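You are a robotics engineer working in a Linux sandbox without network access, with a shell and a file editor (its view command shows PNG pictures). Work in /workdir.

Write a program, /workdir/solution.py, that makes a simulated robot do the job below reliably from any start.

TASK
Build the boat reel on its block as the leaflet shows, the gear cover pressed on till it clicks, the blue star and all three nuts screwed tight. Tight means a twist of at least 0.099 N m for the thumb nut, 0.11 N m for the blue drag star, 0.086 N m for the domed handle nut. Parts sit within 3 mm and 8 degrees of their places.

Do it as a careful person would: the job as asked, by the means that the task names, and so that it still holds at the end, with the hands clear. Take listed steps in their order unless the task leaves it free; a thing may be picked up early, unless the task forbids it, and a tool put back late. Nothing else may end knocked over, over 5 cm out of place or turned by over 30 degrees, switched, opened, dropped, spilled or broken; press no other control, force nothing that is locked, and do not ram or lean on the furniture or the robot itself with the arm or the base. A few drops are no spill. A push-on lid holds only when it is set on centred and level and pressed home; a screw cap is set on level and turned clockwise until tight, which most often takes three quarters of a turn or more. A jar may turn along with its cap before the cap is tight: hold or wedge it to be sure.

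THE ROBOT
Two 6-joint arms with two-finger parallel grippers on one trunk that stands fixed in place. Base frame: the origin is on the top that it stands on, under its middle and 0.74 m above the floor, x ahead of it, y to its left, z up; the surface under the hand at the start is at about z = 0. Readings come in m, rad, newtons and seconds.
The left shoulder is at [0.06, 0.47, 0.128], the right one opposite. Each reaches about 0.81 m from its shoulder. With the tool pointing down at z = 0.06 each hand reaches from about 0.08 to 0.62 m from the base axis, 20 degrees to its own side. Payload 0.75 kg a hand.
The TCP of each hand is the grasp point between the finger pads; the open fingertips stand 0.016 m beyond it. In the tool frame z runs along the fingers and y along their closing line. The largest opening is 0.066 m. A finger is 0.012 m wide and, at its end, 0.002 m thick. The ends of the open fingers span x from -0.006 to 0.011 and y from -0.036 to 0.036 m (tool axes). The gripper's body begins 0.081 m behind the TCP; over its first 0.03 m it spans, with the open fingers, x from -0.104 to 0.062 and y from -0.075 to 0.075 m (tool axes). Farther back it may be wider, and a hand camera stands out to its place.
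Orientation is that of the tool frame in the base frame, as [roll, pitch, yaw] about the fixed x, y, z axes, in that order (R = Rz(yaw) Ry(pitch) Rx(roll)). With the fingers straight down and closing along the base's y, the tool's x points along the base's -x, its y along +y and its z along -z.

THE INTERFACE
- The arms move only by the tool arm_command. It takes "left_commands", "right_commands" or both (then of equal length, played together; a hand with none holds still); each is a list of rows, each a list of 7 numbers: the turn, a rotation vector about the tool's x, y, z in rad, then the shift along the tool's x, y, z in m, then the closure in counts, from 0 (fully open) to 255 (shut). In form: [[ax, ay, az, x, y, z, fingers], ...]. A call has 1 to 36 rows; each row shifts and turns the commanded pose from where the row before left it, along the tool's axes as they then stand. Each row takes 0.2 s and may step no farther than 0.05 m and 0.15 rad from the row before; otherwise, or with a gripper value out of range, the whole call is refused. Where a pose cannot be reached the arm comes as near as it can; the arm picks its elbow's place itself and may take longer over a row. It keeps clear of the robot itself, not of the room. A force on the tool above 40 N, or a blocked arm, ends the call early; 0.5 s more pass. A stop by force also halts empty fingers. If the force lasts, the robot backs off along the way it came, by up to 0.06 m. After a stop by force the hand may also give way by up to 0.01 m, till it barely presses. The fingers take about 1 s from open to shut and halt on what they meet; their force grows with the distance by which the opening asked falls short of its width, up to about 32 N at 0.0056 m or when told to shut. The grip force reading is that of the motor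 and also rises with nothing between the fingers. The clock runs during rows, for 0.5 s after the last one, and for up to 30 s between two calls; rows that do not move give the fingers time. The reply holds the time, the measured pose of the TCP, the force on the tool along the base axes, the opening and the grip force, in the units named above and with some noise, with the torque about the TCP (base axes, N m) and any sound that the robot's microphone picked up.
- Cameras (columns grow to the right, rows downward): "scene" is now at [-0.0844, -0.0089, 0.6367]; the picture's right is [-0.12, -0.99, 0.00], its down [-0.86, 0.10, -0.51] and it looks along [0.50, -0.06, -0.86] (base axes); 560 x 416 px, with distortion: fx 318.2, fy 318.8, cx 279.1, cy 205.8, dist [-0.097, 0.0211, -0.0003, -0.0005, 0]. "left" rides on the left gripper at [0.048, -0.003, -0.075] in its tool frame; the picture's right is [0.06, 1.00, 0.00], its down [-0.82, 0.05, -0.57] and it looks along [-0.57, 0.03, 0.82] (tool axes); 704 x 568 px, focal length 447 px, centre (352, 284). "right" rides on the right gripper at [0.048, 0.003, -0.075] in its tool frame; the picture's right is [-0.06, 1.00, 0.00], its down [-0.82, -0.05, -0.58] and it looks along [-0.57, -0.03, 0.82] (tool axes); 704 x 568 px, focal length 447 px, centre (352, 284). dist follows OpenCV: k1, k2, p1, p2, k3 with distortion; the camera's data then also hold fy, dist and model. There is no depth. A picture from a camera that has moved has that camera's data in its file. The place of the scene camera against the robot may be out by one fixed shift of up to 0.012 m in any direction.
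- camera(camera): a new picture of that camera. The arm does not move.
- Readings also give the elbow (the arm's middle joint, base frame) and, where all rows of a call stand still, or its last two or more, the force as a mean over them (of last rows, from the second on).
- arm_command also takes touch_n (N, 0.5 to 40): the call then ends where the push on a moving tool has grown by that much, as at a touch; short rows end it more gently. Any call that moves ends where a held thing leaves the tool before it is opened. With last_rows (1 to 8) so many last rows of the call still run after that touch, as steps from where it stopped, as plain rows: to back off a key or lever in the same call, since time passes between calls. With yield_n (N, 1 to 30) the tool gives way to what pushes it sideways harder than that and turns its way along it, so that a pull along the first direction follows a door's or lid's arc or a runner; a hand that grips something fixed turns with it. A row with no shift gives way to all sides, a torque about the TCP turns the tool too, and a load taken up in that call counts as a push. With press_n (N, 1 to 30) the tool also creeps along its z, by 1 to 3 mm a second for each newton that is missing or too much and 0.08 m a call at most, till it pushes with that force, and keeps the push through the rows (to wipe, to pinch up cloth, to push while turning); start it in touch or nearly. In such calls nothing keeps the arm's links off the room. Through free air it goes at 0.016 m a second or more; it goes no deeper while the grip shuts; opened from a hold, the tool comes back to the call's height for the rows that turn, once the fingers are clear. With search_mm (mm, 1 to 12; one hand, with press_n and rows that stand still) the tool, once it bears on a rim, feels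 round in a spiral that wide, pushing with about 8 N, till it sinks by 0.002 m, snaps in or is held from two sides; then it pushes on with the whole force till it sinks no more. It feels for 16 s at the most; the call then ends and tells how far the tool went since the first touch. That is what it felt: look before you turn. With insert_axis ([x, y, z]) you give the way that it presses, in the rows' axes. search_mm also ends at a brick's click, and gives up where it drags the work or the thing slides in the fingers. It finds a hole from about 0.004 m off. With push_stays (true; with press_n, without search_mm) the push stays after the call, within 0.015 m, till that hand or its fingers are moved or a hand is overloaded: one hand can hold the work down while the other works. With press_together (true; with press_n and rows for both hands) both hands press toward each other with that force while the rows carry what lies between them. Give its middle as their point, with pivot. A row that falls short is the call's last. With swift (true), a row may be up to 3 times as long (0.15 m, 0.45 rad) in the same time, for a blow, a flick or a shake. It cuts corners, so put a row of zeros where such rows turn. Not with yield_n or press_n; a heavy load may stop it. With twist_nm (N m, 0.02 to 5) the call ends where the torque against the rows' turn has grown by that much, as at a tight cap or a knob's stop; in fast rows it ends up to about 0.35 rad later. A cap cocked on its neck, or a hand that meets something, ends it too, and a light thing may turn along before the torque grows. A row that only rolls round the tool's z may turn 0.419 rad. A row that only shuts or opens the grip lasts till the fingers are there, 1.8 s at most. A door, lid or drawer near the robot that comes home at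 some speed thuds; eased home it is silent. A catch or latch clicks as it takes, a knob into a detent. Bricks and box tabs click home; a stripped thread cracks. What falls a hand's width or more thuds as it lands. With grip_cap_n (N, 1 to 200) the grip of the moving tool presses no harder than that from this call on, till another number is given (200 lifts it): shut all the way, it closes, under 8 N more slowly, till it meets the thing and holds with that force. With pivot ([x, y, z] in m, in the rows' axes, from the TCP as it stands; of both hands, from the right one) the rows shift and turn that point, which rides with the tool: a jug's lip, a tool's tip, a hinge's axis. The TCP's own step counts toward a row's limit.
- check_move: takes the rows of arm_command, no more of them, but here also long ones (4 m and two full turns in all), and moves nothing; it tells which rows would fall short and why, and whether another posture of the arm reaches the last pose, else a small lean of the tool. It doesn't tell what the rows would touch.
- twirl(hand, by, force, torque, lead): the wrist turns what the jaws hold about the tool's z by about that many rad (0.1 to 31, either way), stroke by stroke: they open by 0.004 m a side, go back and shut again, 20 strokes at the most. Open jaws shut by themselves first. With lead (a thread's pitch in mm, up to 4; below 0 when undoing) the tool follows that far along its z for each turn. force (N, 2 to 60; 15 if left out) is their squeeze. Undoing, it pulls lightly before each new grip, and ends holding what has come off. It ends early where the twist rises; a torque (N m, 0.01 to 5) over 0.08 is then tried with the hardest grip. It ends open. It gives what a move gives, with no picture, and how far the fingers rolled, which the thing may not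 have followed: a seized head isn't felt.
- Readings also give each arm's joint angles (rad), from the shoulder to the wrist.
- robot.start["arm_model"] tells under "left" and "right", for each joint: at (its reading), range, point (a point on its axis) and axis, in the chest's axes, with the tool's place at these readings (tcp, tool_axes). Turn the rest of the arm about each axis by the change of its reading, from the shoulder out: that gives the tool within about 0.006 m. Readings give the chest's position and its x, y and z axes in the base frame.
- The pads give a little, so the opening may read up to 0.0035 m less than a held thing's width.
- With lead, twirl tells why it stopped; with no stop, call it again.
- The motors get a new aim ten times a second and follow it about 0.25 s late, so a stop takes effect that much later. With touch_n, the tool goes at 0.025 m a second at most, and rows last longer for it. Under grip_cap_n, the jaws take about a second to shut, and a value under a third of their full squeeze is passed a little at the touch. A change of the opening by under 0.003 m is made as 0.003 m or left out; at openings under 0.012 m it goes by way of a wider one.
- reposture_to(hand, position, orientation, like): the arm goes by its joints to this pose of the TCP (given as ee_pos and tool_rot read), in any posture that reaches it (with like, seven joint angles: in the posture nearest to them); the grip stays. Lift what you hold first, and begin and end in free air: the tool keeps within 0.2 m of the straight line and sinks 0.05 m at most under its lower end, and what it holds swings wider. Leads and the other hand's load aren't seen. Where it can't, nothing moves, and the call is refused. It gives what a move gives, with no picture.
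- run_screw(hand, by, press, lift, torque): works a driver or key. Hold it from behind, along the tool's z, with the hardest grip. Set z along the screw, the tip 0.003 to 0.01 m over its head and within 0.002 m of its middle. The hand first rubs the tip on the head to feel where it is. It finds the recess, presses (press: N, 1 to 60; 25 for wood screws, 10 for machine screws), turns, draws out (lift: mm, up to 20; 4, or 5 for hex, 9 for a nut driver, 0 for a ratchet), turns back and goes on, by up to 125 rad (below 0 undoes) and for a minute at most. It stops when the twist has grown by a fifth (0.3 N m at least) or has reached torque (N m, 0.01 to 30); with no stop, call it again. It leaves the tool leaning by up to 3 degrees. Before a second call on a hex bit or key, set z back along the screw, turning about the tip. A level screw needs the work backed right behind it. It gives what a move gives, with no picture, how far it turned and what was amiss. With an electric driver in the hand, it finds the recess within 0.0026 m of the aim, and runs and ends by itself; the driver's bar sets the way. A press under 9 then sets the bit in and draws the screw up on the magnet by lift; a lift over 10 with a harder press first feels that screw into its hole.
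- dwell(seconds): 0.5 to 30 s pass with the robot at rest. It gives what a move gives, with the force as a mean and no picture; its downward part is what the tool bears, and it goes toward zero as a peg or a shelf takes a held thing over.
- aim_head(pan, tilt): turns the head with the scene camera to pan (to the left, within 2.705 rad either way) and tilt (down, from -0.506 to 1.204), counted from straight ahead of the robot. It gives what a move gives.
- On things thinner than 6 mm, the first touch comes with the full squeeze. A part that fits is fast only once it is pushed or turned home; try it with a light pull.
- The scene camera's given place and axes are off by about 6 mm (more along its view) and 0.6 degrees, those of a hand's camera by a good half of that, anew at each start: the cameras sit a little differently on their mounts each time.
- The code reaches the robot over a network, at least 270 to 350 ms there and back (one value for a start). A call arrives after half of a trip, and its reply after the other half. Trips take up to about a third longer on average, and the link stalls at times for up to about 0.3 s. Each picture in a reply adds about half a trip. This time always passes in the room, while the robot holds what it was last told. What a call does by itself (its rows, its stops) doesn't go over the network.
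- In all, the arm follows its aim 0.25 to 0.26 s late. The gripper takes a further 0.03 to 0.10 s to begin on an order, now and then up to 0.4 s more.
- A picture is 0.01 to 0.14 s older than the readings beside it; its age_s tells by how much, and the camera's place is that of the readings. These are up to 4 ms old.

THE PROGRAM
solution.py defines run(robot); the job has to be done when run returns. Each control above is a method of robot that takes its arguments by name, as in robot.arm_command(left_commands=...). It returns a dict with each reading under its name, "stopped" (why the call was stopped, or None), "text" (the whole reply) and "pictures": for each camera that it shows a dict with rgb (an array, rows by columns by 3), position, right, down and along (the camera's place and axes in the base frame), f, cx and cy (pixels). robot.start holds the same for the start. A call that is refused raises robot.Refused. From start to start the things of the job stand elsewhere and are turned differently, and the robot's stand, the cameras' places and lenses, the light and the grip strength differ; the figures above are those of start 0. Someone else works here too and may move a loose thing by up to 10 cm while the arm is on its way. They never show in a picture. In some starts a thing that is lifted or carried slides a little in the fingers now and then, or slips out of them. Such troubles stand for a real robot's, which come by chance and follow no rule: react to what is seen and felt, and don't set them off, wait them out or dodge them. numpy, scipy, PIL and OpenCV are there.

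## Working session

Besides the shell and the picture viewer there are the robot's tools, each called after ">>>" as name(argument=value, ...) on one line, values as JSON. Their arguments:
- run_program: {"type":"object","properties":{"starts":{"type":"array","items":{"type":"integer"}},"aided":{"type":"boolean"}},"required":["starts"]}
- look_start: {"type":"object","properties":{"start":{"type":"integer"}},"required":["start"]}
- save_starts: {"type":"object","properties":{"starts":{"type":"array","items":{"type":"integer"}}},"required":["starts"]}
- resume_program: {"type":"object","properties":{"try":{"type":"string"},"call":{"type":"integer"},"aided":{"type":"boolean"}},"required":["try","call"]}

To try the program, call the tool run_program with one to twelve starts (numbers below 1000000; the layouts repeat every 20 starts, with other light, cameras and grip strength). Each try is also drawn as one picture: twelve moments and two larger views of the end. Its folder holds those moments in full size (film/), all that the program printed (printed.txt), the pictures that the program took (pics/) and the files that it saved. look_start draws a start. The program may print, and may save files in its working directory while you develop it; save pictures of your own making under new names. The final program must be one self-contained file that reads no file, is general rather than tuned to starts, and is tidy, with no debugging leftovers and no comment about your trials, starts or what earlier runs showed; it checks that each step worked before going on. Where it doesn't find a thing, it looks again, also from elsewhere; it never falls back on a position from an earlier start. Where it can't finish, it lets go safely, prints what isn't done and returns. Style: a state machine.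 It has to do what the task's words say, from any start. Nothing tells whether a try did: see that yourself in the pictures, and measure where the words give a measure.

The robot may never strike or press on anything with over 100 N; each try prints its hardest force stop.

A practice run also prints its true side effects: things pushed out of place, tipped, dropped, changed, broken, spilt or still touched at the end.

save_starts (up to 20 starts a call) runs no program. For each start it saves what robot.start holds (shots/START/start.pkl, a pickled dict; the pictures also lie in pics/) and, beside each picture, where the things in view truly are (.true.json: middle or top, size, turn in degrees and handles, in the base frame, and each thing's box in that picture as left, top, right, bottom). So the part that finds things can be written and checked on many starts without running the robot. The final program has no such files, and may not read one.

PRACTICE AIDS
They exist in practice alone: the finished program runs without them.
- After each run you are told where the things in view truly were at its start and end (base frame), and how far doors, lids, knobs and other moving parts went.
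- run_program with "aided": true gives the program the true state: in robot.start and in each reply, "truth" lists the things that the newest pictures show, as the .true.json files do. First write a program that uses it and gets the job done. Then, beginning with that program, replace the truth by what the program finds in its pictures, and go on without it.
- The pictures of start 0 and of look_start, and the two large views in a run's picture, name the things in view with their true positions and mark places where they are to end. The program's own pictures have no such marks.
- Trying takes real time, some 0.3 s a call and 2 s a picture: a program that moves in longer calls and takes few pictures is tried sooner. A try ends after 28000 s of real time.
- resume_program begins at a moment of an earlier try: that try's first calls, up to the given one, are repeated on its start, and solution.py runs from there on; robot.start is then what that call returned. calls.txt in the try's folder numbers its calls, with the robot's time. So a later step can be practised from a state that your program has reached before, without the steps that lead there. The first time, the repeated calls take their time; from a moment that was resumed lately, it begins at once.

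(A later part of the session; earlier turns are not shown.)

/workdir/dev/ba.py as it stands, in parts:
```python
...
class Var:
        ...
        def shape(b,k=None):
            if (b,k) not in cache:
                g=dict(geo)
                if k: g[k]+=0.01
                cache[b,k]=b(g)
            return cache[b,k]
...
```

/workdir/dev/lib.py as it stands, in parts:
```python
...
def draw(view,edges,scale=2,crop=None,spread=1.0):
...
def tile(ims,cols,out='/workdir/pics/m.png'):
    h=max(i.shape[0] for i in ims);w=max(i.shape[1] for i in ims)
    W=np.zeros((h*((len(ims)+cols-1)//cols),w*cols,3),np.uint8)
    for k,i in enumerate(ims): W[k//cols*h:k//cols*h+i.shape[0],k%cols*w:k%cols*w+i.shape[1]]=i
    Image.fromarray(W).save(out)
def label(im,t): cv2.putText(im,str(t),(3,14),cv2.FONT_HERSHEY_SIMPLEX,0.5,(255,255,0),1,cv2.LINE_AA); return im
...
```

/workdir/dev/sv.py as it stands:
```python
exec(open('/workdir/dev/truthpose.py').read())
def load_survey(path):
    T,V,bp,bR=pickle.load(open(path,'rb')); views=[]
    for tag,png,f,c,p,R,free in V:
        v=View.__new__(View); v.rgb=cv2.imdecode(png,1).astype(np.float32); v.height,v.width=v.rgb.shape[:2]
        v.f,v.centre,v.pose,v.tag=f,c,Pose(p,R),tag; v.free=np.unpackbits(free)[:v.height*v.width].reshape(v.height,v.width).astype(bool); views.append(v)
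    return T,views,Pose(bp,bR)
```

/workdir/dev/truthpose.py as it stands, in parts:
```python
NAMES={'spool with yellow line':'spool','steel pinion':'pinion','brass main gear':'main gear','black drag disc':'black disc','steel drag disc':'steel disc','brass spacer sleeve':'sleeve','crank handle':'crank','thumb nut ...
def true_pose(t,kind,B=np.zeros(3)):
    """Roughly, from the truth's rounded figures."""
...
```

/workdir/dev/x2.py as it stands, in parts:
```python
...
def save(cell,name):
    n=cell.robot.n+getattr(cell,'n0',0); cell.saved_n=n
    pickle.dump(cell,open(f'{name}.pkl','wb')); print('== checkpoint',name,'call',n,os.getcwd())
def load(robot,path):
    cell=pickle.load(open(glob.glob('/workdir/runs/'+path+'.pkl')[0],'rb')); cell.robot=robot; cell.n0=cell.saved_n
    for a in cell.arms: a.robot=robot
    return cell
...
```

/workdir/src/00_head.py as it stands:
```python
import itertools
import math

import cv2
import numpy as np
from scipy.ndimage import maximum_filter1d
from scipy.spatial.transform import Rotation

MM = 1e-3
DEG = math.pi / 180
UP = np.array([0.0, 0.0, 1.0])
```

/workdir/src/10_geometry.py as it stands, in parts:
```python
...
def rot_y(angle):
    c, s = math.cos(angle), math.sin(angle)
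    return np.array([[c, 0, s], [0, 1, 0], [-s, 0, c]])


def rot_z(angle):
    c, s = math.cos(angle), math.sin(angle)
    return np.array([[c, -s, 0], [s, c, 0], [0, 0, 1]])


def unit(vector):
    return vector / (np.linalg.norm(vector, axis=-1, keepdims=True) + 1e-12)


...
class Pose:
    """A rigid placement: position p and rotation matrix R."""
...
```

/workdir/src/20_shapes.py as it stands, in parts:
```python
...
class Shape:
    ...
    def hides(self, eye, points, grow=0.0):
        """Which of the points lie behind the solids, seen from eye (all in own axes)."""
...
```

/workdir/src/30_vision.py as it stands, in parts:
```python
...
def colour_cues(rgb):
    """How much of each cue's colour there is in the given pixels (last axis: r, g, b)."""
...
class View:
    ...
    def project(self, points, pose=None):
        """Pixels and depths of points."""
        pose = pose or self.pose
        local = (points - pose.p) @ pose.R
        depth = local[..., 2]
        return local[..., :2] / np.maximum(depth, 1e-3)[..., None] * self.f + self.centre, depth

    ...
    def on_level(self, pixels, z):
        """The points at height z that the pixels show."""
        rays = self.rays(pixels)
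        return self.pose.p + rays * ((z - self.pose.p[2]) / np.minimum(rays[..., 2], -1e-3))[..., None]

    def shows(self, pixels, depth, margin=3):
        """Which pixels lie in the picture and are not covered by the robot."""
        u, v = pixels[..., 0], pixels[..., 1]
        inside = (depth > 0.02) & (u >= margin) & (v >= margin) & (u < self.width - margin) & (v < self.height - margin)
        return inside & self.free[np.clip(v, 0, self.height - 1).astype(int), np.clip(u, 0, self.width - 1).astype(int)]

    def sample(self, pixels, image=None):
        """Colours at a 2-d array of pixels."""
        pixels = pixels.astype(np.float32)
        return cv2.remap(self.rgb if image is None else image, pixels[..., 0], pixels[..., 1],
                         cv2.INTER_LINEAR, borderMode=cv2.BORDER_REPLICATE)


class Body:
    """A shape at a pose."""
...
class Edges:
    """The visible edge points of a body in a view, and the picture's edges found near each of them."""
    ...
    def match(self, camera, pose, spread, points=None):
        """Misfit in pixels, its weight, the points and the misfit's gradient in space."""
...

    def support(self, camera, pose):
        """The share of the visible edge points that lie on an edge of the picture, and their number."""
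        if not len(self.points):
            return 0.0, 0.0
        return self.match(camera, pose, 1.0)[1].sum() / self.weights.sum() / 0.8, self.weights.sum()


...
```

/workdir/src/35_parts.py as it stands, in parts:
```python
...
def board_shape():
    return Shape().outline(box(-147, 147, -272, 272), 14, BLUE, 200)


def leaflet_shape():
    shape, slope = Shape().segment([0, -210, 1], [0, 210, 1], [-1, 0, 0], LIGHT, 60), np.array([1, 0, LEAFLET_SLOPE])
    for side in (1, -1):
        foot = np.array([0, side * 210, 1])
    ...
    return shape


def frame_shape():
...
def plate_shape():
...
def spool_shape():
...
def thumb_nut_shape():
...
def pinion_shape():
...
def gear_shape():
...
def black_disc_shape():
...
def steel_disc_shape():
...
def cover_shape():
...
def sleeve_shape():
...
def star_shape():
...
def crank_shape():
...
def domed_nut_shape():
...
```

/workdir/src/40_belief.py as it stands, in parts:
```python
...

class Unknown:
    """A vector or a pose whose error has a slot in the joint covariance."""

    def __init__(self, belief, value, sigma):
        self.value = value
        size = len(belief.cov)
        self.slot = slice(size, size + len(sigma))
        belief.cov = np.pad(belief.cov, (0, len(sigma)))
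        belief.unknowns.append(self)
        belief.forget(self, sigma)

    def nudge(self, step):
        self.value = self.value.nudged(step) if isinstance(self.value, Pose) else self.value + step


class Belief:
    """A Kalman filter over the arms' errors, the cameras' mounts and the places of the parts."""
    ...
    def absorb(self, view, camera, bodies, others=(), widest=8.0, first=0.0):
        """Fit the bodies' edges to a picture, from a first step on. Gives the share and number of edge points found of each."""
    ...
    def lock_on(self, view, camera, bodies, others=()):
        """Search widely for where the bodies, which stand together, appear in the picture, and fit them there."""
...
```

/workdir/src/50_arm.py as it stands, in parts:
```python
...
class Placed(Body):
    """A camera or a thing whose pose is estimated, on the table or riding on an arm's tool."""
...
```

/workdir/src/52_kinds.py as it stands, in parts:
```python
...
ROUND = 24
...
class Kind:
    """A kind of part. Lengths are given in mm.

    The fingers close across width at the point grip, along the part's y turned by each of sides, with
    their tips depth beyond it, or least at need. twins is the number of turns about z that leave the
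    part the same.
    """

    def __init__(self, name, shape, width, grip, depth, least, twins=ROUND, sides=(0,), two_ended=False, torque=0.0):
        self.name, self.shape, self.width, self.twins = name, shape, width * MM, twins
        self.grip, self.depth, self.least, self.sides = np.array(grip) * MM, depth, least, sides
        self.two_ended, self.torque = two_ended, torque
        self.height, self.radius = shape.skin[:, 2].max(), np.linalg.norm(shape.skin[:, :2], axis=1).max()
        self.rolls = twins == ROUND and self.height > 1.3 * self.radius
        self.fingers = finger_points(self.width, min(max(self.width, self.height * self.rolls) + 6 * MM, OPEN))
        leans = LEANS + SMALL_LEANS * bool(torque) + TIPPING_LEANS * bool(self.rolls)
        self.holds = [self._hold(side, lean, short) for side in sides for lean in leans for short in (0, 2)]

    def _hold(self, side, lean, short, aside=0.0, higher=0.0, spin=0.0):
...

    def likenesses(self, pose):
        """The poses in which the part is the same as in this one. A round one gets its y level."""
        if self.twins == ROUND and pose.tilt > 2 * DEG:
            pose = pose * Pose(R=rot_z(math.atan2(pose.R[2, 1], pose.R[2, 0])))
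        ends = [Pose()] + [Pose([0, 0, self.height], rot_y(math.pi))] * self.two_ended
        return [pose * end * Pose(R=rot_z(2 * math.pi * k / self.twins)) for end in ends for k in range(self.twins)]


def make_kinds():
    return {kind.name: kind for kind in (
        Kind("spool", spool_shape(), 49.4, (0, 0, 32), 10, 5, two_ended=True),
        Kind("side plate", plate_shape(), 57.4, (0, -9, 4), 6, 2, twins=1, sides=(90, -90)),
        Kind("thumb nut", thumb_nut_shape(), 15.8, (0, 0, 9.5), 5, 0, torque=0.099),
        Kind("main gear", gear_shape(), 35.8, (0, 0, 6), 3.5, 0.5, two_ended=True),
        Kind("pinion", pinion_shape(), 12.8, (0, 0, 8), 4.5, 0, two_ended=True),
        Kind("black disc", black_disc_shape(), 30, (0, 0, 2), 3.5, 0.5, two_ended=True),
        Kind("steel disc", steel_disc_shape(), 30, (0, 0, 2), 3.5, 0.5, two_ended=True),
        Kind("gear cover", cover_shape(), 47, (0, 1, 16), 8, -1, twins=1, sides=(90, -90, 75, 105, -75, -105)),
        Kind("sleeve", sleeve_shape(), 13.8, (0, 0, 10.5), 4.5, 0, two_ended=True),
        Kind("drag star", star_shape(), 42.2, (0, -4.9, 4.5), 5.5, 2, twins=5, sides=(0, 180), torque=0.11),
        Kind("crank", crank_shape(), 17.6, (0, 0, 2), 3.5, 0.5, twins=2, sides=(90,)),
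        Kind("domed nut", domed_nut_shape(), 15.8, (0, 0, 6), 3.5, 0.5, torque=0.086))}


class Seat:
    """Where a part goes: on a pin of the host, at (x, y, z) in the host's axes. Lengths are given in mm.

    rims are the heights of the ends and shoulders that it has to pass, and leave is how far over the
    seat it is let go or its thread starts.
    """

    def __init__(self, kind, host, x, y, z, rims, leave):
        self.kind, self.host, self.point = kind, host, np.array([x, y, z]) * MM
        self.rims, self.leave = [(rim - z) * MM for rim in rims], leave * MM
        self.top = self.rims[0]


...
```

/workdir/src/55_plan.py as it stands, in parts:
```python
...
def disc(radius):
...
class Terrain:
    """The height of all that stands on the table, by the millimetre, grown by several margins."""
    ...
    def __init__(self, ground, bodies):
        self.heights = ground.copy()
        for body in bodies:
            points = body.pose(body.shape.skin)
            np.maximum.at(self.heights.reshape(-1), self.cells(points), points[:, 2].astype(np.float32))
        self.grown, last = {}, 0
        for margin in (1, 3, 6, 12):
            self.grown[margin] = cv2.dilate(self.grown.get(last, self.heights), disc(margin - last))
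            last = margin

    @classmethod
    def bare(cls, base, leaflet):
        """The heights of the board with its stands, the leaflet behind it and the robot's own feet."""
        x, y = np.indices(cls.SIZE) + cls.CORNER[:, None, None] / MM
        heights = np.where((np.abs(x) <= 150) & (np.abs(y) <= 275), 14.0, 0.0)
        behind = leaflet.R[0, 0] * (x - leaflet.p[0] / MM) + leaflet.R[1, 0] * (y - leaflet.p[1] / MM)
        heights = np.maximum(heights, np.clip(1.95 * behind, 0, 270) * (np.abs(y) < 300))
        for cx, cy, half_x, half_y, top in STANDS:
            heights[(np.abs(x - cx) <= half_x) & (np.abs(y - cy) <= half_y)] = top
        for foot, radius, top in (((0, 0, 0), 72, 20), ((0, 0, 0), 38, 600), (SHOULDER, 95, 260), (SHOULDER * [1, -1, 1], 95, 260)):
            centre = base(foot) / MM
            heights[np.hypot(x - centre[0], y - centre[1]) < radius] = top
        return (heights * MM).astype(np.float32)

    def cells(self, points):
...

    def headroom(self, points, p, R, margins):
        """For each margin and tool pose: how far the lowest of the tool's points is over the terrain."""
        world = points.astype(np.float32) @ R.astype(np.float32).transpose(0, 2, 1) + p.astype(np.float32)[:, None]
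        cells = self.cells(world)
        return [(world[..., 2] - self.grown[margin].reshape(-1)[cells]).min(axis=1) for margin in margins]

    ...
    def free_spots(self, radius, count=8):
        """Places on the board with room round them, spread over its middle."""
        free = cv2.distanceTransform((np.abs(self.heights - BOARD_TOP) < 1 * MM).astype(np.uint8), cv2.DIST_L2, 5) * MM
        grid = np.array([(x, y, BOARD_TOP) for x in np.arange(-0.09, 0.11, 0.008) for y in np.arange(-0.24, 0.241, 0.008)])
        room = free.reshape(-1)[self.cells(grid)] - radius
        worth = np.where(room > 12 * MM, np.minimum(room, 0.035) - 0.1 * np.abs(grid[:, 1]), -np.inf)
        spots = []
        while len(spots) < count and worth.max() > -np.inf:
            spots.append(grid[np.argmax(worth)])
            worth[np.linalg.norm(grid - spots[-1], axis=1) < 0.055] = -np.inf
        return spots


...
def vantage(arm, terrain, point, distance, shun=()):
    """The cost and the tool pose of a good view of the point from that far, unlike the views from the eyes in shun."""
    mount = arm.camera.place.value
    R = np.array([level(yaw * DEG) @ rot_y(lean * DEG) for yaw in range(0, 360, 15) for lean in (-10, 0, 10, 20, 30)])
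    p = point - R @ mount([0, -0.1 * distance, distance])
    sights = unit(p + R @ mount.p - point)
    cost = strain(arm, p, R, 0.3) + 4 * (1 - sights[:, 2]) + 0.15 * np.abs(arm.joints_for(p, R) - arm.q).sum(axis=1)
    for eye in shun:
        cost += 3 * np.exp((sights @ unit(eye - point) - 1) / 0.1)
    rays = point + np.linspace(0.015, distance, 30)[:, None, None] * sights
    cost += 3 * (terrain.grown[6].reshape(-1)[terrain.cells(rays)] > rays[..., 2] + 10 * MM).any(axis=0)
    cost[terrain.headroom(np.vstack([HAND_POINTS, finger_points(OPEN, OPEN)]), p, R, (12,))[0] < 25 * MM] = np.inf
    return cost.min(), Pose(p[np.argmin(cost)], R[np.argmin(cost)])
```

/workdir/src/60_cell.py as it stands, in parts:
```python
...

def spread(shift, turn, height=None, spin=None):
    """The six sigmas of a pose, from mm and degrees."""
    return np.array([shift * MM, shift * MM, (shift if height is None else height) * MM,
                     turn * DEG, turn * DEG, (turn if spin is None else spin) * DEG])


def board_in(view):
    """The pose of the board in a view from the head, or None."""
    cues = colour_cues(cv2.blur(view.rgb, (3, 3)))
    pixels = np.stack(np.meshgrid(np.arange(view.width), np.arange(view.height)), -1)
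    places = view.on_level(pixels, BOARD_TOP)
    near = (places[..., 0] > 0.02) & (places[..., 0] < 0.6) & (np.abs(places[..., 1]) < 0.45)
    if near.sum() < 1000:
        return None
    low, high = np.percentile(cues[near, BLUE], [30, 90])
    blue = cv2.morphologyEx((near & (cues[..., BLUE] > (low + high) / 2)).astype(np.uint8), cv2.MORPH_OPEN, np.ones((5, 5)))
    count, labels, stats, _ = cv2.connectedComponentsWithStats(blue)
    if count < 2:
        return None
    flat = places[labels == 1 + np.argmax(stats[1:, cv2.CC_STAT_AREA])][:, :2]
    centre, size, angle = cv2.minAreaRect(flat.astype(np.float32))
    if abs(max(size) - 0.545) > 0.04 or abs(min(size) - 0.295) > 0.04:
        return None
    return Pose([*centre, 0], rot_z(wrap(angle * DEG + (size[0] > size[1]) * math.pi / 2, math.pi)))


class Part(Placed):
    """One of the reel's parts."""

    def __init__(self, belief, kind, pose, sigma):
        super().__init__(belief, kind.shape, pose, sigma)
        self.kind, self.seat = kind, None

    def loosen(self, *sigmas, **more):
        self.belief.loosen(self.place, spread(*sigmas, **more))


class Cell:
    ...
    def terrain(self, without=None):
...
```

```bash
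cd /workdir && python - <<'E'
p='src/52_kinds.py'; s=open(p).read()
s=s.replace('''    part the same.
    """

    def __init__(self, name, shape, width, grip, depth, least, twins=ROUND, sides=(0,), two_ended=False, torque=0.0):
        self.name, self.shape, self.width, self.twins = name, shape, width * MM, twins
''','''    part the same. stand is the place (x, y, z) on the board that is made to hold it.
    """

    def __init__(self, name, shape, colour, width, grip, depth, least, twins=ROUND, sides=(0,), two_ended=False,
                 torque=0.0, stand=None):
        self.name, self.shape, self.colour, self.width, self.twins = name, shape, colour, width * MM, twins
        self.stand = stand and Pose(np.array(stand) * MM)
''')
s=s.replace('''        self.rolls = twins''','''        self.middle = (shape.skin.min(axis=0) + shape.skin.max(axis=0)) / 2
        self.size = np.linalg.norm(shape.skin - self.middle, axis=1).max()
        self.rolls = twins''')
s=s.replace('''    def likenesses(self''','''    def ways(self):
        """The ways in which the part rests on a level top: for each, its orientations all round."""
        ways = [[np.eye(3)] if self.twins == ROUND else [rot_z(yaw * DEG) for yaw in range(0, 360 // self.twins, 15)]]
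        if self.rolls:
            ways.append([rot_z(yaw * DEG) @ rot_y(math.pi / 2) for yaw in range(0, 180 if self.two_ended else 360, 15)])
        return ways + [[rot_y(math.pi)]] * (self.name == "thumb nut")

    def likenesses(self''')
a=s.index('def make_kinds'); b=s.index('class Seat')
s=s[:a]+'''def make_kinds():
    return {kind.name: kind for kind in (
        Kind("spool", spool_shape(), ANY, 49.4, (0, 0, 32), 10, 5, two_ended=True),
        Kind("side plate", plate_shape(), RED, 57.4, (0, -9, 4), 6, 2, twins=1, sides=(90, -90), stand=(0, 189.6, 21)),
        Kind("thumb nut", thumb_nut_shape(), LIGHT, 15.8, (0, 0, 9.5), 5, 0, torque=0.099),
        Kind("main gear", gear_shape(), BRASS, 35.8, (0, 0, 6), 3.5, 0.5, two_ended=True, stand=(90, 170, 14)),
        Kind("pinion", pinion_shape(), LIGHT, 12.8, (0, 0, 8), 4.5, 0, two_ended=True),
        Kind("black disc", black_disc_shape(), DARK, 30, (0, 0, 2), 3.5, 0.5, two_ended=True, stand=(85, 85, 21)),
        Kind("steel disc", steel_disc_shape(), LIGHT, 30, (0, 0, 2), 3.5, 0.5, two_ended=True, stand=(85, 0, 21)),
        Kind("gear cover", cover_shape(), DARK, 47, (0, 1, 16), 8, -1, twins=1, sides=(90, -90, 75, 105, -75, -105)),
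        Kind("sleeve", sleeve_shape(), BRASS, 13.8, (0, 0, 10.5), 4.5, 0, two_ended=True),
        Kind("drag star", star_shape(), BLUE, 42.2, (0, -4.9, 4.5), 5.5, 2, twins=5, sides=(0, 180), torque=0.11,
             stand=(-100, -194, 21)),
        Kind("crank", crank_shape(), ANY, 17.6, (0, 0, 2), 3.5, 0.5, twins=2, sides=(90,), stand=(80, -149.5, 21)),
        Kind("domed nut", domed_nut_shape(), BRASS, 15.8, (0, 0, 6), 3.5, 0.5, torque=0.086))}


'''+s[b:]
open(p,'w').write(s)
p='src/55_plan.py'; s=open(p).read()
s=s.replace('''    def headroom(self''','''    def height(self, points, margin=0):
        return self.grown[margin].reshape(-1)[self.cells(points)]

    def covers(self, eye, points):
        """Which of the points something that stands on the board or the table hides from the eye."""
        shares = np.linspace(0, 0.95, 50)[:, None, None] ** 2
        rays = points + shares * (eye - points)
        return (self.height(rays, 3) > np.maximum(rays[..., 2], BOARD_TOP + 1 * MM)).any(axis=0)

    def headroom(self''')
s=s.replace('''        self.heights = ground.copy()
        for body in bodies:
            points = body.pose(body.shape.skin)
            np.maximum.at(self.heights.reshape(-1), self.cells(points), points[:, 2].astype(np.float32))
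        self.grown, last = {}, 0
        for margin in (1, 3, 6, 12):
            self.grown[margin] = cv2.dilate(self.grown.get(last, self.heights), disc(margin - last))
            last = margin
''','''        self.grown = {0: ground.copy()}
        for body in bodies:
            points = body.pose(body.shape.skin)
            np.maximum.at(self.grown[0].reshape(-1), self.cells(points), points[:, 2].astype(np.float32))
        for last, margin in ((0, 1), (1, 3), (3, 6), (6, 12)):
            self.grown[margin] = cv2.dilate(self.grown[last], disc(margin - last))
''').replace("np.abs(self.heights - BOARD_TOP)","np.abs(self.grown[0] - BOARD_TOP)").replace("1.95 * behind","LEAFLET_SLOPE * behind")
s=s.replace("terrain.grown[6].reshape(-1)[terrain.cells(rays)] >","terrain.height(rays, 6) >")
open(p,'w').write(s)
p='src/60_cell.py'; s=open(p).read()
a=s.index('def spread'); b=s.index('def board_in'); c=s.index('class Part')
sp=s[a:b]; s=s[:a]+s[c:]
open(p,'w').write(s)
p='src/40_belief.py'; s=open(p).read()
s=s.replace('class Unknown:',sp+'class Unknown:'); open(p,'w').write(s)
E
cat > src/58_find.py <<'E'
# ---------------------------------------------------------------- finding parts

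def edge_tensor(rgb):
    """The products xx, xy and yy of the picture's relative slopes."""
    level = cv2.blur(rgb.mean(axis=2), (5, 5))[..., None] + 25
    dx, dy = (cv2.Sobel(rgb, -1, x, 1 - x) / 8 / level for x in (1, 0))
    return np.stack([(dx * dx).sum(axis=2), (dx * dy).sum(axis=2), (dy * dy).sum(axis=2)], axis=-1)


def spots_in(view, terrain, count=8):
    """Pixels round which edges run in more than one direction, where nothing known stands. The boldest come first."""
    grid = np.stack(np.meshgrid(np.arange(1.5, view.width, 4), np.arange(1.5, view.height, 4)), axis=-1)
    ground = view.on_level(grid.reshape(-1, 2), 0.0)
    bare = (~terrain.covers(view.pose.p, ground) & (np.linalg.norm(ground - view.pose.p, axis=1) < 0.42)).reshape(grid.shape[:2])
    bare = cv2.resize(bare.astype(np.uint8), (view.width, view.height), interpolation=cv2.INTER_NEAREST) & view.free
    tensor = edge_tensor(view.rgb)
    tensor *= (cv2.erode(bare, disc(3)) / (tensor[..., 0] + tensor[..., 2] + 0.12 ** 2))[..., None]
    scale = 4 * MM * view.f / view.pose.p[2]
    xx, xy, yy = cv2.GaussianBlur(tensor, (0, 0), scale).transpose(2, 0, 1)
    bold = (xx + yy) / 2 - np.hypot((xx - yy) / 2, xy)
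    peaks = np.argwhere((bold >= cv2.dilate(bold, disc(round(2.5 * scale)))) & (bold > 0.012))
    return peaks[np.argsort(-bold[tuple(peaks.T)])[:count], ::-1].astype(float)


def restings(kind, turns, point, terrain):
    """The poses in which a part with one of these orientations can rest near point: level, or tipped off a step."""
    around = arc(0, 0, kind.radius + 5 * MM, 0, 345, 24) @ np.eye(2, 3)
    drops = terrain.height(point + around) @ around
    slides, tips = [np.zeros(3)], [np.eye(3)]
    if np.linalg.norm(drops) > 1e-5:
        slides += [side * (kind.radius + 5 * MM) * unit(drops) for side in (1, -1)]
        tips += [rot(np.cross(unit(drops), UP) * tip * DEG) for tip in (12, 24, 36) if kind.radius > 12 * MM]
    skin, poses = kind.shape.skin[::5] - kind.middle, []
    for turn, tip in itertools.product(turns, tips):
        points = skin @ (tip @ turn).T
        heights = [(terrain.height(point + slide + points) - points[:, 2]).max() for slide in (slides if tip is tips[0] else slides[:1])]
        poses += [(height, tip @ turn, tip is not tips[0]) for height in np.unique(np.round(heights, 4))]
    return poses


class Sighting(Body):
    """A part of some kind, fitted to pictures from a guess, and how well it fits them."""

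    def __init__(self, kind, pose, tipped, views, known):
        belief, self.kind, self.tipped = Belief(), kind, tipped
        body = Placed(belief, kind.shape, pose, spread(1.2, 5 if tipped else 0.7, 3 if tipped else 0.4, 5))
        fits = [belief.absorb(view, Placed(belief, None, view.pose, spread(0.5, 0.1)), [body], known, widest=3)[0]
                for view in map(copy.copy, views)]
        super().__init__(kind.shape, body.pose)
        shares, counts = np.array(fits).T
        self.count, self.share = counts.sum(), shares @ counts / (counts.sum() + 1e-9)
        self.hue = self._hue(views[0])
        self.worth = self.share * self.hue

    def _hue(self, view):
        """How well its colour in the picture suits its kind, from 0 to 1."""
        points = self.pose(self.shape.skin[::7])
        pixels, depth = view.project(points)
        pixels = pixels[view.shows(pixels, depth)]
        if len(pixels) < 5:
            return 0.0
        self.cues = cues = np.median(colour_cues(view.sample(pixels[None])[0]), axis=0)
        return 1.0


def sightings(kind, pixel, views, terrain, known):
    """The ways in which a part of this kind could be what the first view shows at that pixel."""
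    view, half, reach = views[0], 48, 14
    point = view.on_level(pixel, terrain.height(view.on_level(pixel, BOARD_TOP)) + kind.height / 2)
    zoom = min(17 * np.linalg.norm(point - view.pose.p) / (kind.size * view.f), 1.5)
    span = round(2 * half / zoom)
    patch = cv2.resize(cv2.getRectSubPix(view.rgb, (span, span), tuple(pixel)), (2 * half + 1,) * 2, interpolation=cv2.INTER_AREA)
    tensor, angles = edge_tensor(patch), np.arange(8) * math.pi / 8
    across = tensor @ np.array([np.cos(angles) ** 2, np.sin(2 * angles), np.sin(angles) ** 2], np.float32)
    maps = across / (across + 0.05 ** 2) * (across / (tensor[..., :1] + tensor[..., 2:] + 1e-9)) ** 3
    windows = sliding_window_view(cv2.GaussianBlur(maps, (0, 0), 0.7), (2 * reach + 1,) * 2, axis=(0, 1))
    found = []
    for turns in kind.ways():
        guesses = []
        for height, R, tipped in restings(kind, turns, point, terrain):
            edges = Edges(view, Body(kind.shape, Pose(view.on_level(pixel, height) - R @ kind.middle, R)), reach=0)
            u, v = np.clip(np.round((edges.pixels - pixel) * zoom).astype(int) + half - reach, 0, 2 * (half - reach)).T
            way = np.round(np.arctan2(edges.normals[:, 1], edges.normals[:, 0]) * 8 / math.pi).astype(int) % 8
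            scores = np.tensordot(edges.weights, windows[v, u, way], 1) / (edges.weights.sum() + 5)
            shift = (np.array(np.unravel_index(np.argmax(scores), scores.shape)[::-1]) - reach) / zoom
            guesses.append((scores.max(), Pose(view.on_level(pixel + shift, height) - R @ kind.middle, R), tipped))
        guesses.sort(key=lambda guess: -guess[0])
        for score, pose, tipped in guesses[:3]:
            if score > 0.2:
                found.append(Sighting(kind, pose, tipped, views, known)); found[-1].coarse = score
    return found
E
sed -i 's/^import itertools/import copy\nimport itertools/; s/^from scipy.ndimage/from numpy.lib.stride_tricks import sliding_window_view\nfrom scipy.ndimage/' src/00_head.py
cat > dev/t_spots.py <<'E'
import sys,time; sys.path.insert(0,'/workdir/dev')
from lib import *
exec(open('/workdir/dev/sv.py').read())
K=make_kinds()
def world(s):
    T,views,base=load_survey(f'/workdir/runs/029_start{s}/survey.pkl')
    bel=Belief(); head=Placed(bel,None,views[0].pose,spread(10,1)); board=Placed(bel,board_shape(),Pose(),np.zeros(6)); frame=Placed(bel,frame_shape(),Pose(SPINDLE),spread(.3,0,0,.2)); lf=Placed(bel,leaflet_shape(),Pose([.183,0,0]),[10*MM,45*MM,0,0,0,3*DEG])
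    bel.absorb(views[0],head,[board,frame]); bel.lock_on(views[0],head,[lf])
    known=[frame]+[Body(k.shape,k.stand) for k in K.values() if k.stand]
    truth=[]
    for t in T:
        if t['name'] in NAMES and not K[NAMES[t['name']]].stand: k=K[NAMES[t['name']]]; b=Body(k.shape,true_pose(t,k)); b.kind=k; b.centre=t['centre']; b.tilt=t['tilt']; truth.append(b)
    return views,Terrain(Terrain.bare(base,lf.pose),known),known,truth
if __name__=='__main__':
  ims=[]; views,ter,known,truth=world(int(sys.argv[1]))
  for k,v in enumerate(views):
    if v.tag!='survey': continue
    t0=time.time(); S=spots_in(v,ter); im=np.clip(v.rgb,0,255).astype(np.uint8).copy()
    for n,p in enumerate(S): cv2.circle(im,tuple(p.astype(int)),18,(0,255,0),2); cv2.putText(im,str(n),tuple(p.astype(int)+18),0,.7,(0,255,0),2)
    ims.append(cv2.resize(im,None,fx=.65,fy=.65,interpolation=cv2.INTER_AREA))
  print(time.time()-t0); tile(ims,4)
E
python dev/t_spots.py 12
```

```text
0.1247248649597168
```

View /workdir/pics/m.png

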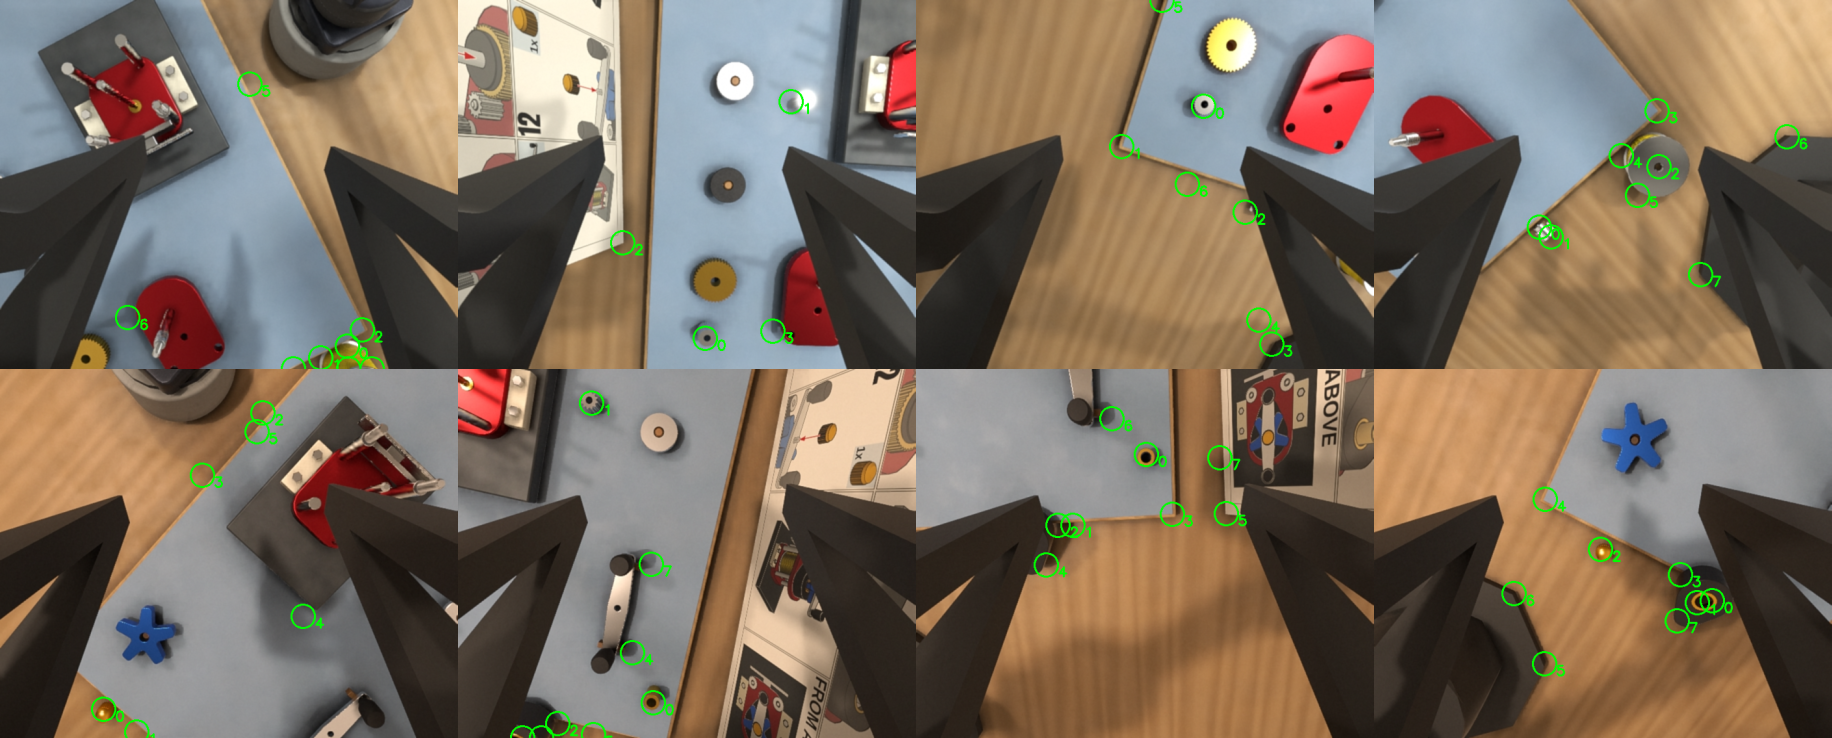

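```bash
cd /workdir && cat > dev/t_find.py <<'E'
import sys,time; sys.path.insert(0,'/workdir/dev')
from t_spots import *
R=[]
for s in eval(sys.argv[1]):
    views,ter,known,truth=world(s); loose=[k for k in K.values() if not k.stand]; t0=time.time()
    for k,v in enumerate(views):
        if v.tag=='scene': continue
        for n,p in enumerate(spots_in(v,ter,6)):
            ray=unit(v.rays(p)); d=[np.linalg.norm(np.cross(b.centre-v.pose.p,ray))/(b.kind.size+.003) for b in truth]; b=truth[np.argmin(d)] if min(d)<1 else None
            F=[f for kind in loose for f in sightings(kind,p,[v],ter,known)]
            def ok(f):
                if b is None or f.kind is not b.kind or np.linalg.norm(f.pose(f.kind.middle)-b.centre)>(.004 if f.kind.size<.015 else .008): return False
                return abs(f.pose.tilt/DEG-b.tilt)<12
            vis=0 if b is None else len(Edges(v,b,known,0).points)/max(1,(~b.hides(v.pose.p,b.pose(b.shape.edges(b.pose.inv()(v.pose.p))[0]))).sum())
            R.append(dict(s=s,k=k,n=n,p=p,true=b and b.kind.name,tilt=b and b.tilt,vis=vis,dist=np.linalg.norm(v.on_level(p,.02)-v.pose.p),F=[dict(name=f.kind.name,tilt=f.pose.tilt/DEG,ok=ok(f),share=f.share,count=f.count,coarse=f.coarse,cues=getattr(f,'cues',np.zeros(6)),p=f.pose.p,R=f.pose.R,tipped=f.tipped) for f in F]))
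    print(s,time.time()-t0,flush=True)
pickle.dump(R,open(sys.argv[2],'wb'))
E
export OMP_NUM_THREADS=1; (python dev/t_find.py "[1,2,3,6,7]" ck/f1.pkl & python dev/t_find.py "[8,10,12,14,19]" ck/f2.pkl; wait)
cat > dev/t5.py <<'E'
import pickle,numpy as np
np.set_printoptions(precision=2,suppress=True,linewidth=200)
R=pickle.load(open('ck/f1.pkl','rb'))+pickle.load(open('ck/f2.pkl','rb'))
names=sorted({r['true'] for r in R if r['true']})
for n in names:
    Q=[r for r in R if r['true']==n and r['vis']>.9]; G=[max([f for f in r['F'] if f['ok']],key=lambda f:f['share']) for r in Q if any(f['ok'] for f in r['F'])]
    top=[max(r['F'],key=lambda f:f['share'])['ok'] for r in Q if r['F']]
    print(n,len(Q),'found',len(G),'top',sum(top),'share',np.percentile([f['share'] for f in G],[0,10,50,90]),'coarse',np.percentile([f['coarse'] for f in G],[0,10,50]),'count',np.percentile([f['count'] for f in G],[0,50,100]),'brass',np.percentile([f['cues'][3] for f in G],[0,10,50,90,100]),'light',np.percentile([f['cues'][5] for f in G],[0,50,100]))
Q=[r for r in R if not r['true']]; print('false',len(Q),np.percentile([max([f['share'] for f in r['F'] if f['count']>20]+[0]) for r in Q],[50,75,90,95,99,100]))
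E
python dev/t5.py
```

```text
1 49.481507778167725
8 53.19673037528992
2 53.05139112472534
10 54.86186099052429
3 45.401084184646606
12 42.35742950439453
14 48.8859748840332
6 57.4843385219574
19 59.1790816783905
7 55.5429904460907
domed nut 42 found 42 top 28 share [0.72 0.84 0.91 0.96] coarse [0.41 0.51 0.6 ] count [46. 53. 53.] brass [0.3  0.33 0.37 0.4  0.41] light [1.37 1.44 1.52]
gear cover 35 found 24 top 23 share [0.72 0.86 0.98 1.  ] coarse [0.56 0.6  0.69] count [108.  128.5 134. ] brass [-0.03 -0.03  0.    0.02  0.03] light [1.27 1.3  1.39]
pinion 96 found 92 top 92 share [0.82 0.88 0.92 0.96] coarse [0.37 0.48 0.52] count [42.4 43.6 43.9] brass [-0.19 -0.15 -0.06  0.    0.05] light [1.4  1.48 1.62]
sleeve 25 found 24 top 22 share [0.85 0.88 0.95 0.98] coarse [0.65 0.68 0.72] count [69. 73. 74.] brass [0.14 0.19 0.25 0.29 0.29] light [1.34 1.4  1.51]
spool 41 found 34 top 31 share [0.56 0.77 0.92 0.95] coarse [0.34 0.4  0.57] count [ 87. 112. 120.] brass [0.   0.   0.02 0.04 0.17] light [1.41 1.46 1.67]
thumb nut 45 found 40 top 29 share [0.67 0.79 0.89 0.94] coarse [0.25 0.42 0.61] count [73. 80. 95.] brass [-0.16 -0.12  0.    0.03  0.05] light [1.33 1.52 1.6 ]
false 561 [0.63 0.73 0.8  0.84 0.91 0.97]
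```

```bash
cd /workdir && cat > dev/t6.py <<'E'
import sys,time; sys.path.insert(0,'/workdir/dev')
from t_spots import *
R=pickle.load(open('ck/f1.pkl','rb'))+pickle.load(open('ck/f2.pkl','rb'))
def worth(f):
    c=K[f['name']].colour; b=f['cues'][3]; l=f['cues'][5]
    h=1
    if c==BRASS: h=np.clip((b-.05)/.12,0,1)
    if c in(LIGHT,DARK): h=np.clip((.2-b)/.1,0,1)
    return h*f['share']*f['count']/(f['count']+5)
ims=[]; W={}
for r in R:
    if not r['F']: continue
    f=max(r['F'],key=worth)
    if (r['true'] and r['vis']>.9 and not f['ok'] and worth(f)>.6) if sys.argv[1]=='t' else (not r['true'] and worth(f)>.7):
        if r['s'] not in W: W={r['s']:world(r['s'])}
        v=W[r['s']][0][r['k']]; b=Body(K[f['name']].shape,Pose(f['p'],f['R'])); h=45; x,y=np.clip(r['p'].astype(int),h,[704-h,568-h])
        im=draw(v,[Edges(v,b,[],3)],2,(x-h,y-h,x+h,y+h)); label(im,f"{r['s']}/{r['k']} {f['name'][:5]} {f['tilt']:.0f} {worth(f):.2f}")
        cv2.putText(im,f"{(r['true'] or '')[:5]} {r['tilt']} %.2f"%max([worth(g) for g in r['F'] if g['ok']]+[0]),(3,172),0,.5,(255,255,255)); ims.append(im)
print(len(ims)); tile(ims[:40],10)
E
python dev/t6.py t; cp pics/m.png pics/m2.png; python dev/t6.py f
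```

```text
47
49
```

View /workdir/pics/m2.png

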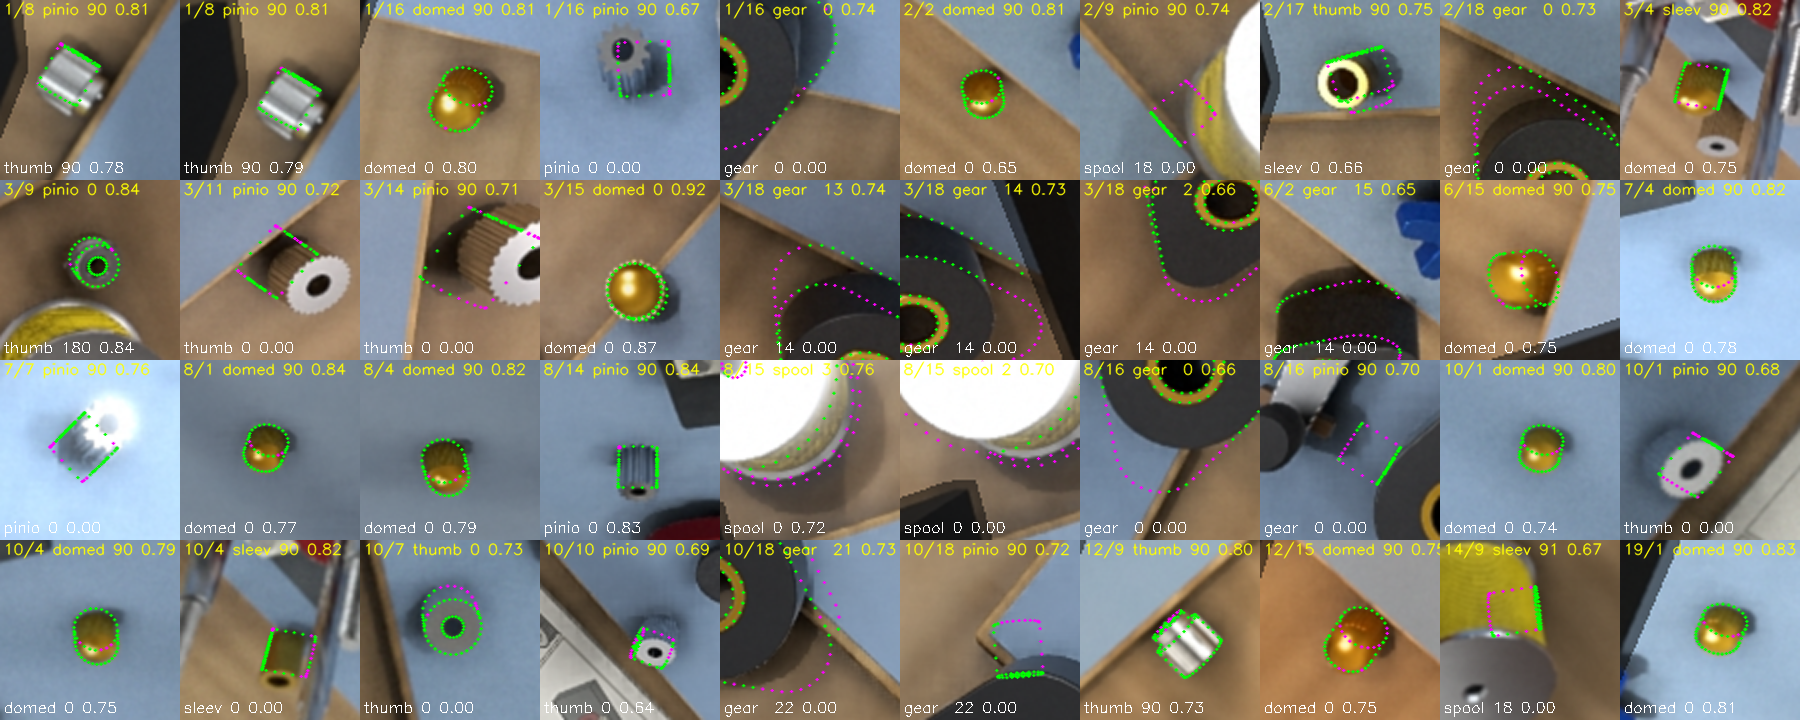

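View /workdir/pics/m.png

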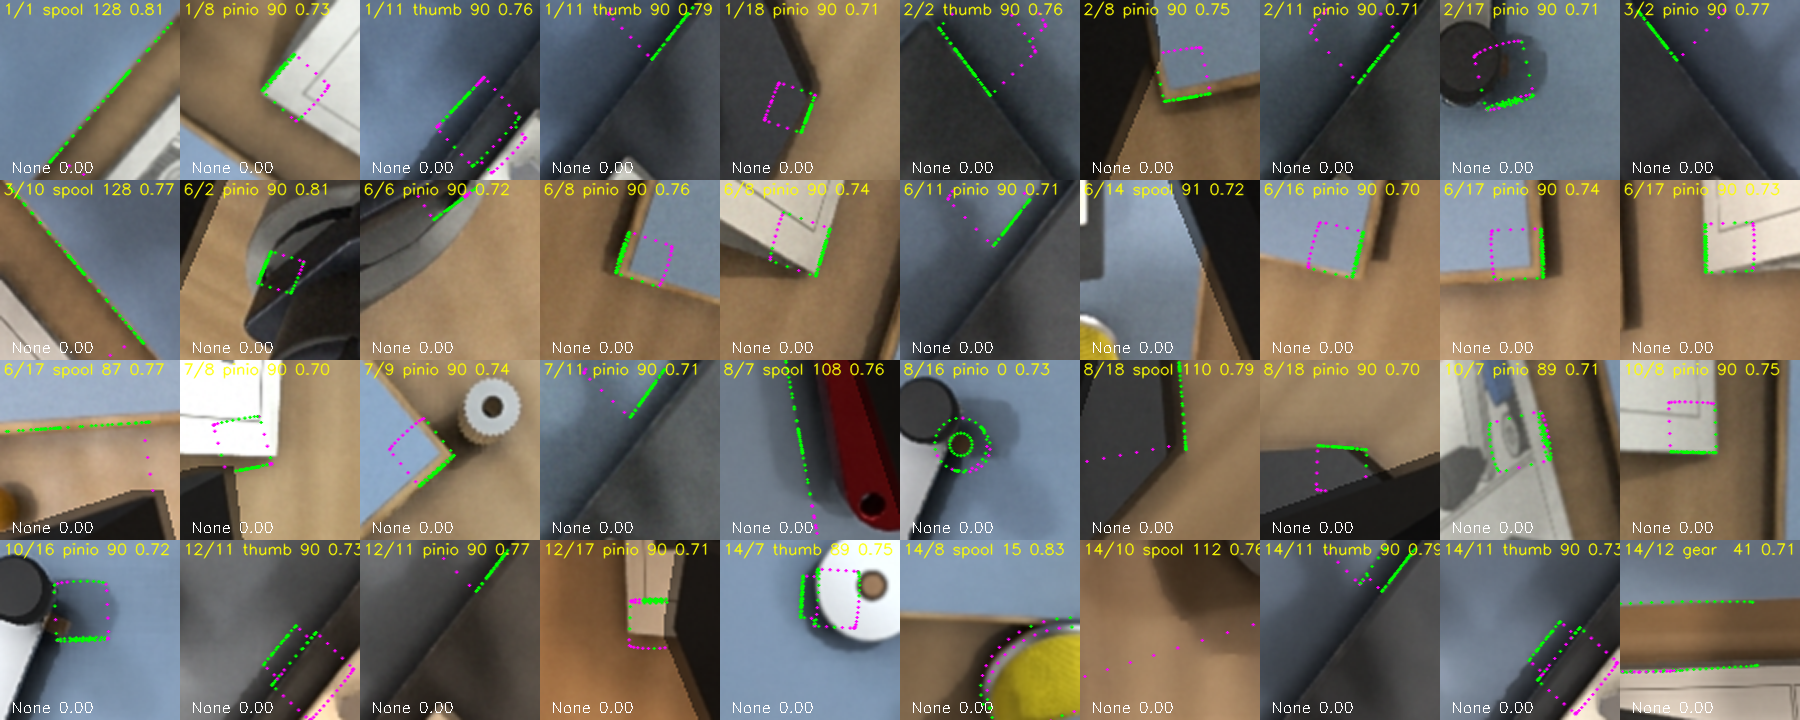

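```bash
cd /workdir && python - <<'E'
p='src/30_vision.py'; s=open(p).read()
s=s.replace('''    def support(self, camera, pose):
        """The share of the visible edge points that lie on an edge of the picture, and their number."""
        if not len(self.points):
            return 0.0, 0.0
        return self.match(camera, pose, 1.0)[1].sum() / self.weights.sum() / 0.8, self.weights.sum()
''','''    def lengths(self):
        """How much of the picture each point stands for: less where they crowd."""
        apart = np.sum((self.pixels[:, None] - self.pixels) ** 2, axis=2)
        return self.weights / np.exp(-apart / 12).sum(axis=1)

    def support(self, camera, pose):
        """The share of the visible edges that lie on an edge of the picture, and how much of them is visible."""
        if not len(self.points):
            return 0.0, 0.0
        lengths = self.lengths()
        return self.match(camera, pose, 1.0)[1] / self.weights @ lengths / lengths.sum() / 0.8, lengths.sum()
''')
open(p,'w').write(s)
p='src/58_find.py'; s=open(p).read()
a=s.index('class Sighting'); b=s.index('def sightings')
s=s[:a]+'''class Sighting(Body):
    """A part of some kind, fitted to pictures from a guess. Its worth tells how well it fits them, from 0 to 1."""

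    def __init__(self, kind, pose, tipped, views, known):
        belief, self.kind, self.tipped = Belief(), kind, tipped
        body = Placed(belief, kind.shape, pose, spread(1.5, 5 if tipped else 0.7, 3 if tipped else 0.4, 5))
        cameras = [Placed(belief, None, view.pose, spread(0.6, 0.1)) for view in views]
        for view, camera in zip(views, cameras):
            belief.absorb(copy.copy(view), camera, [body], known, widest=3)
        super().__init__(kind.shape, body.pose)
        shares, lengths = np.array([Edges(view, self, known, 3).support(view.pose, self.pose) for view in map(self._from, views, cameras)]).T
        self.count, self.share, self.shares = lengths.sum(), shares @ lengths / (lengths.sum() + 1e-9), shares
        self.hue = self._hue(views[0])
        self.worth = self.share * self.hue

    def _from(self, view, camera):
        view = copy.copy(view); view.pose = camera.pose
        return view

    def _hue(self, view):
        """How well its colour in the picture suits its kind, from 0 to 1."""
        points = self.pose(self.shape.skin[::7])
        pixels, depth = view.project(points)
        shown = view.shows(pixels, depth); self.shown = shown.mean()
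        pixels = pixels[shown]
        if len(pixels) < 5:
            return 0.0
        self.cues = cues = np.percentile(colour_cues(view.sample(pixels[None])[0]), 65, axis=0)
        return 1.0


'''+s[b:]
s=s.replace("views[0], 48, 14","views[0], 56, 22").replace("np.tensordot(edges.weights, windows[v, u, way], 1) / (edges.weights.sum() + 5)","np.tensordot(lengths, windows[v, u, way], 1) / (lengths.sum() + 2 / zoom)").replace("            scores = np.tens","            lengths = edges.lengths()\n            scores = np.tens")
s=s.replace("guesses[:3]:\n            if score > 0.2","guesses[:2]:\n            if score > 0.25")
open(p,'w').write(s)
p='dev/t_find.py'; s=open(p).read()
s=s.replace("            F=[f for kind in loose for f in sightings(kind,p,[v],ter,known)]","""            pt=v.on_level(p,.02); oth=sorted([w for w in views[1:] if w is not v and w.shows(*w.project(pt+np.r_[np.eye(3),-np.eye(3)]*.01)).all() and not ter.covers(w.pose.p,pt[None])[0]],key=lambda w:np.linalg.norm(w.pose.p-pt))[:1]
            F=[f for kind in loose for f in sightings(kind,p,[v]+oth,ter,known)]""").replace("R.append(dict(s=s,","R.append(dict(nv=1+len(oth),s=s,").replace("dict(name=f.kind.name,","dict(shown=f.shown,shares=f.shares,name=f.kind.name,").replace("if v.tag=='scene'","if v.tag!='survey' and k%2")
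s=s.replace("if v.tag!='survey' and k%2","if v.tag!='survey' and k%2==0")
open(p,'w').write(s)
p='dev/t6.py'; s=open(p).read()
s=s.replace("*f['count']/(f['count']+5)","*f['count']/(f['count']+2)*min(1,f['shown']/.8)").replace("{f['tilt']:.0f} {worth(f):.2f}","{f['tilt']:.0f} {worth(f):.2f}").replace("{r['tilt']} %.2f","{r['tilt']} v{r['nv']} %.2f").replace("worth(f)>.7","worth(f)>.62")
open(p,'w').write(s)
E
export OMP_NUM_THREADS=1; (python dev/t_find.py "[1,2,3,6,7]" ck/f1.pkl & python dev/t_find.py "[8,10,12,14,19]" ck/f2.pkl; wait) | tail -2; python dev/t5.py; python dev/t6.py t; cp pics/m.png pics/m2.png; python dev/t6.py f; python -c "
from PIL import Image
a,b=Image.open('pics/m2.png'),Image.open('pics/m.png'); W=Image.new('RGB',(1800,a.height+b.height+10)); W.paste(a,(0,0)); W.paste(b,(0,a.height+10)); W.save('pics/m.png')"
```

```text
19 63.398428201675415
7 58.71066498756409
domed nut 27 found 27 top 27 share [0.83 0.86 0.9  0.95] coarse [0.52 0.54 0.61] count [26.73 43.73 60.84] brass [0.35 0.38 0.4  0.41 0.43] light [1.42 1.48 1.54]
gear cover 34 found 32 top 32 share [0.79 0.91 0.95 0.99] coarse [0.61 0.65 0.68] count [ 76.9  116.28 182.8 ] brass [-0.03 -0.03  0.01  0.04  0.07] light [1.27 1.31 1.41]
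pinion 62 found 60 top 59 share [0.7  0.84 0.87 0.91] coarse [0.4  0.43 0.47] count [20.37 29.26 37.06] brass [-0.13 -0.08 -0.01  0.02  0.06] light [1.42 1.53 1.65]
sleeve 19 found 19 top 19 share [0.87 0.91 0.96 0.97] coarse [0.62 0.67 0.74] count [33.15 50.87 73.46] brass [0.17 0.23 0.28 0.3  0.31] light [1.36 1.43 1.63]
spool 39 found 34 top 34 share [0.71 0.85 0.89 0.95] coarse [0.48 0.53 0.6 ] count [ 65.87 132.39 154.82] brass [0.   0.   0.04 0.43 0.46] light [1.42 1.49 1.67]
thumb nut 36 found 33 top 28 share [0.7  0.73 0.9  0.93] coarse [0.41 0.43 0.59] count [22.98 46.45 71.3 ] brass [-0.04 -0.01  0.02  0.05  0.12] light [1.33 1.55 1.61]
false 411 [0.45 0.54 0.62 0.69 0.91 0.95]
9
30
```

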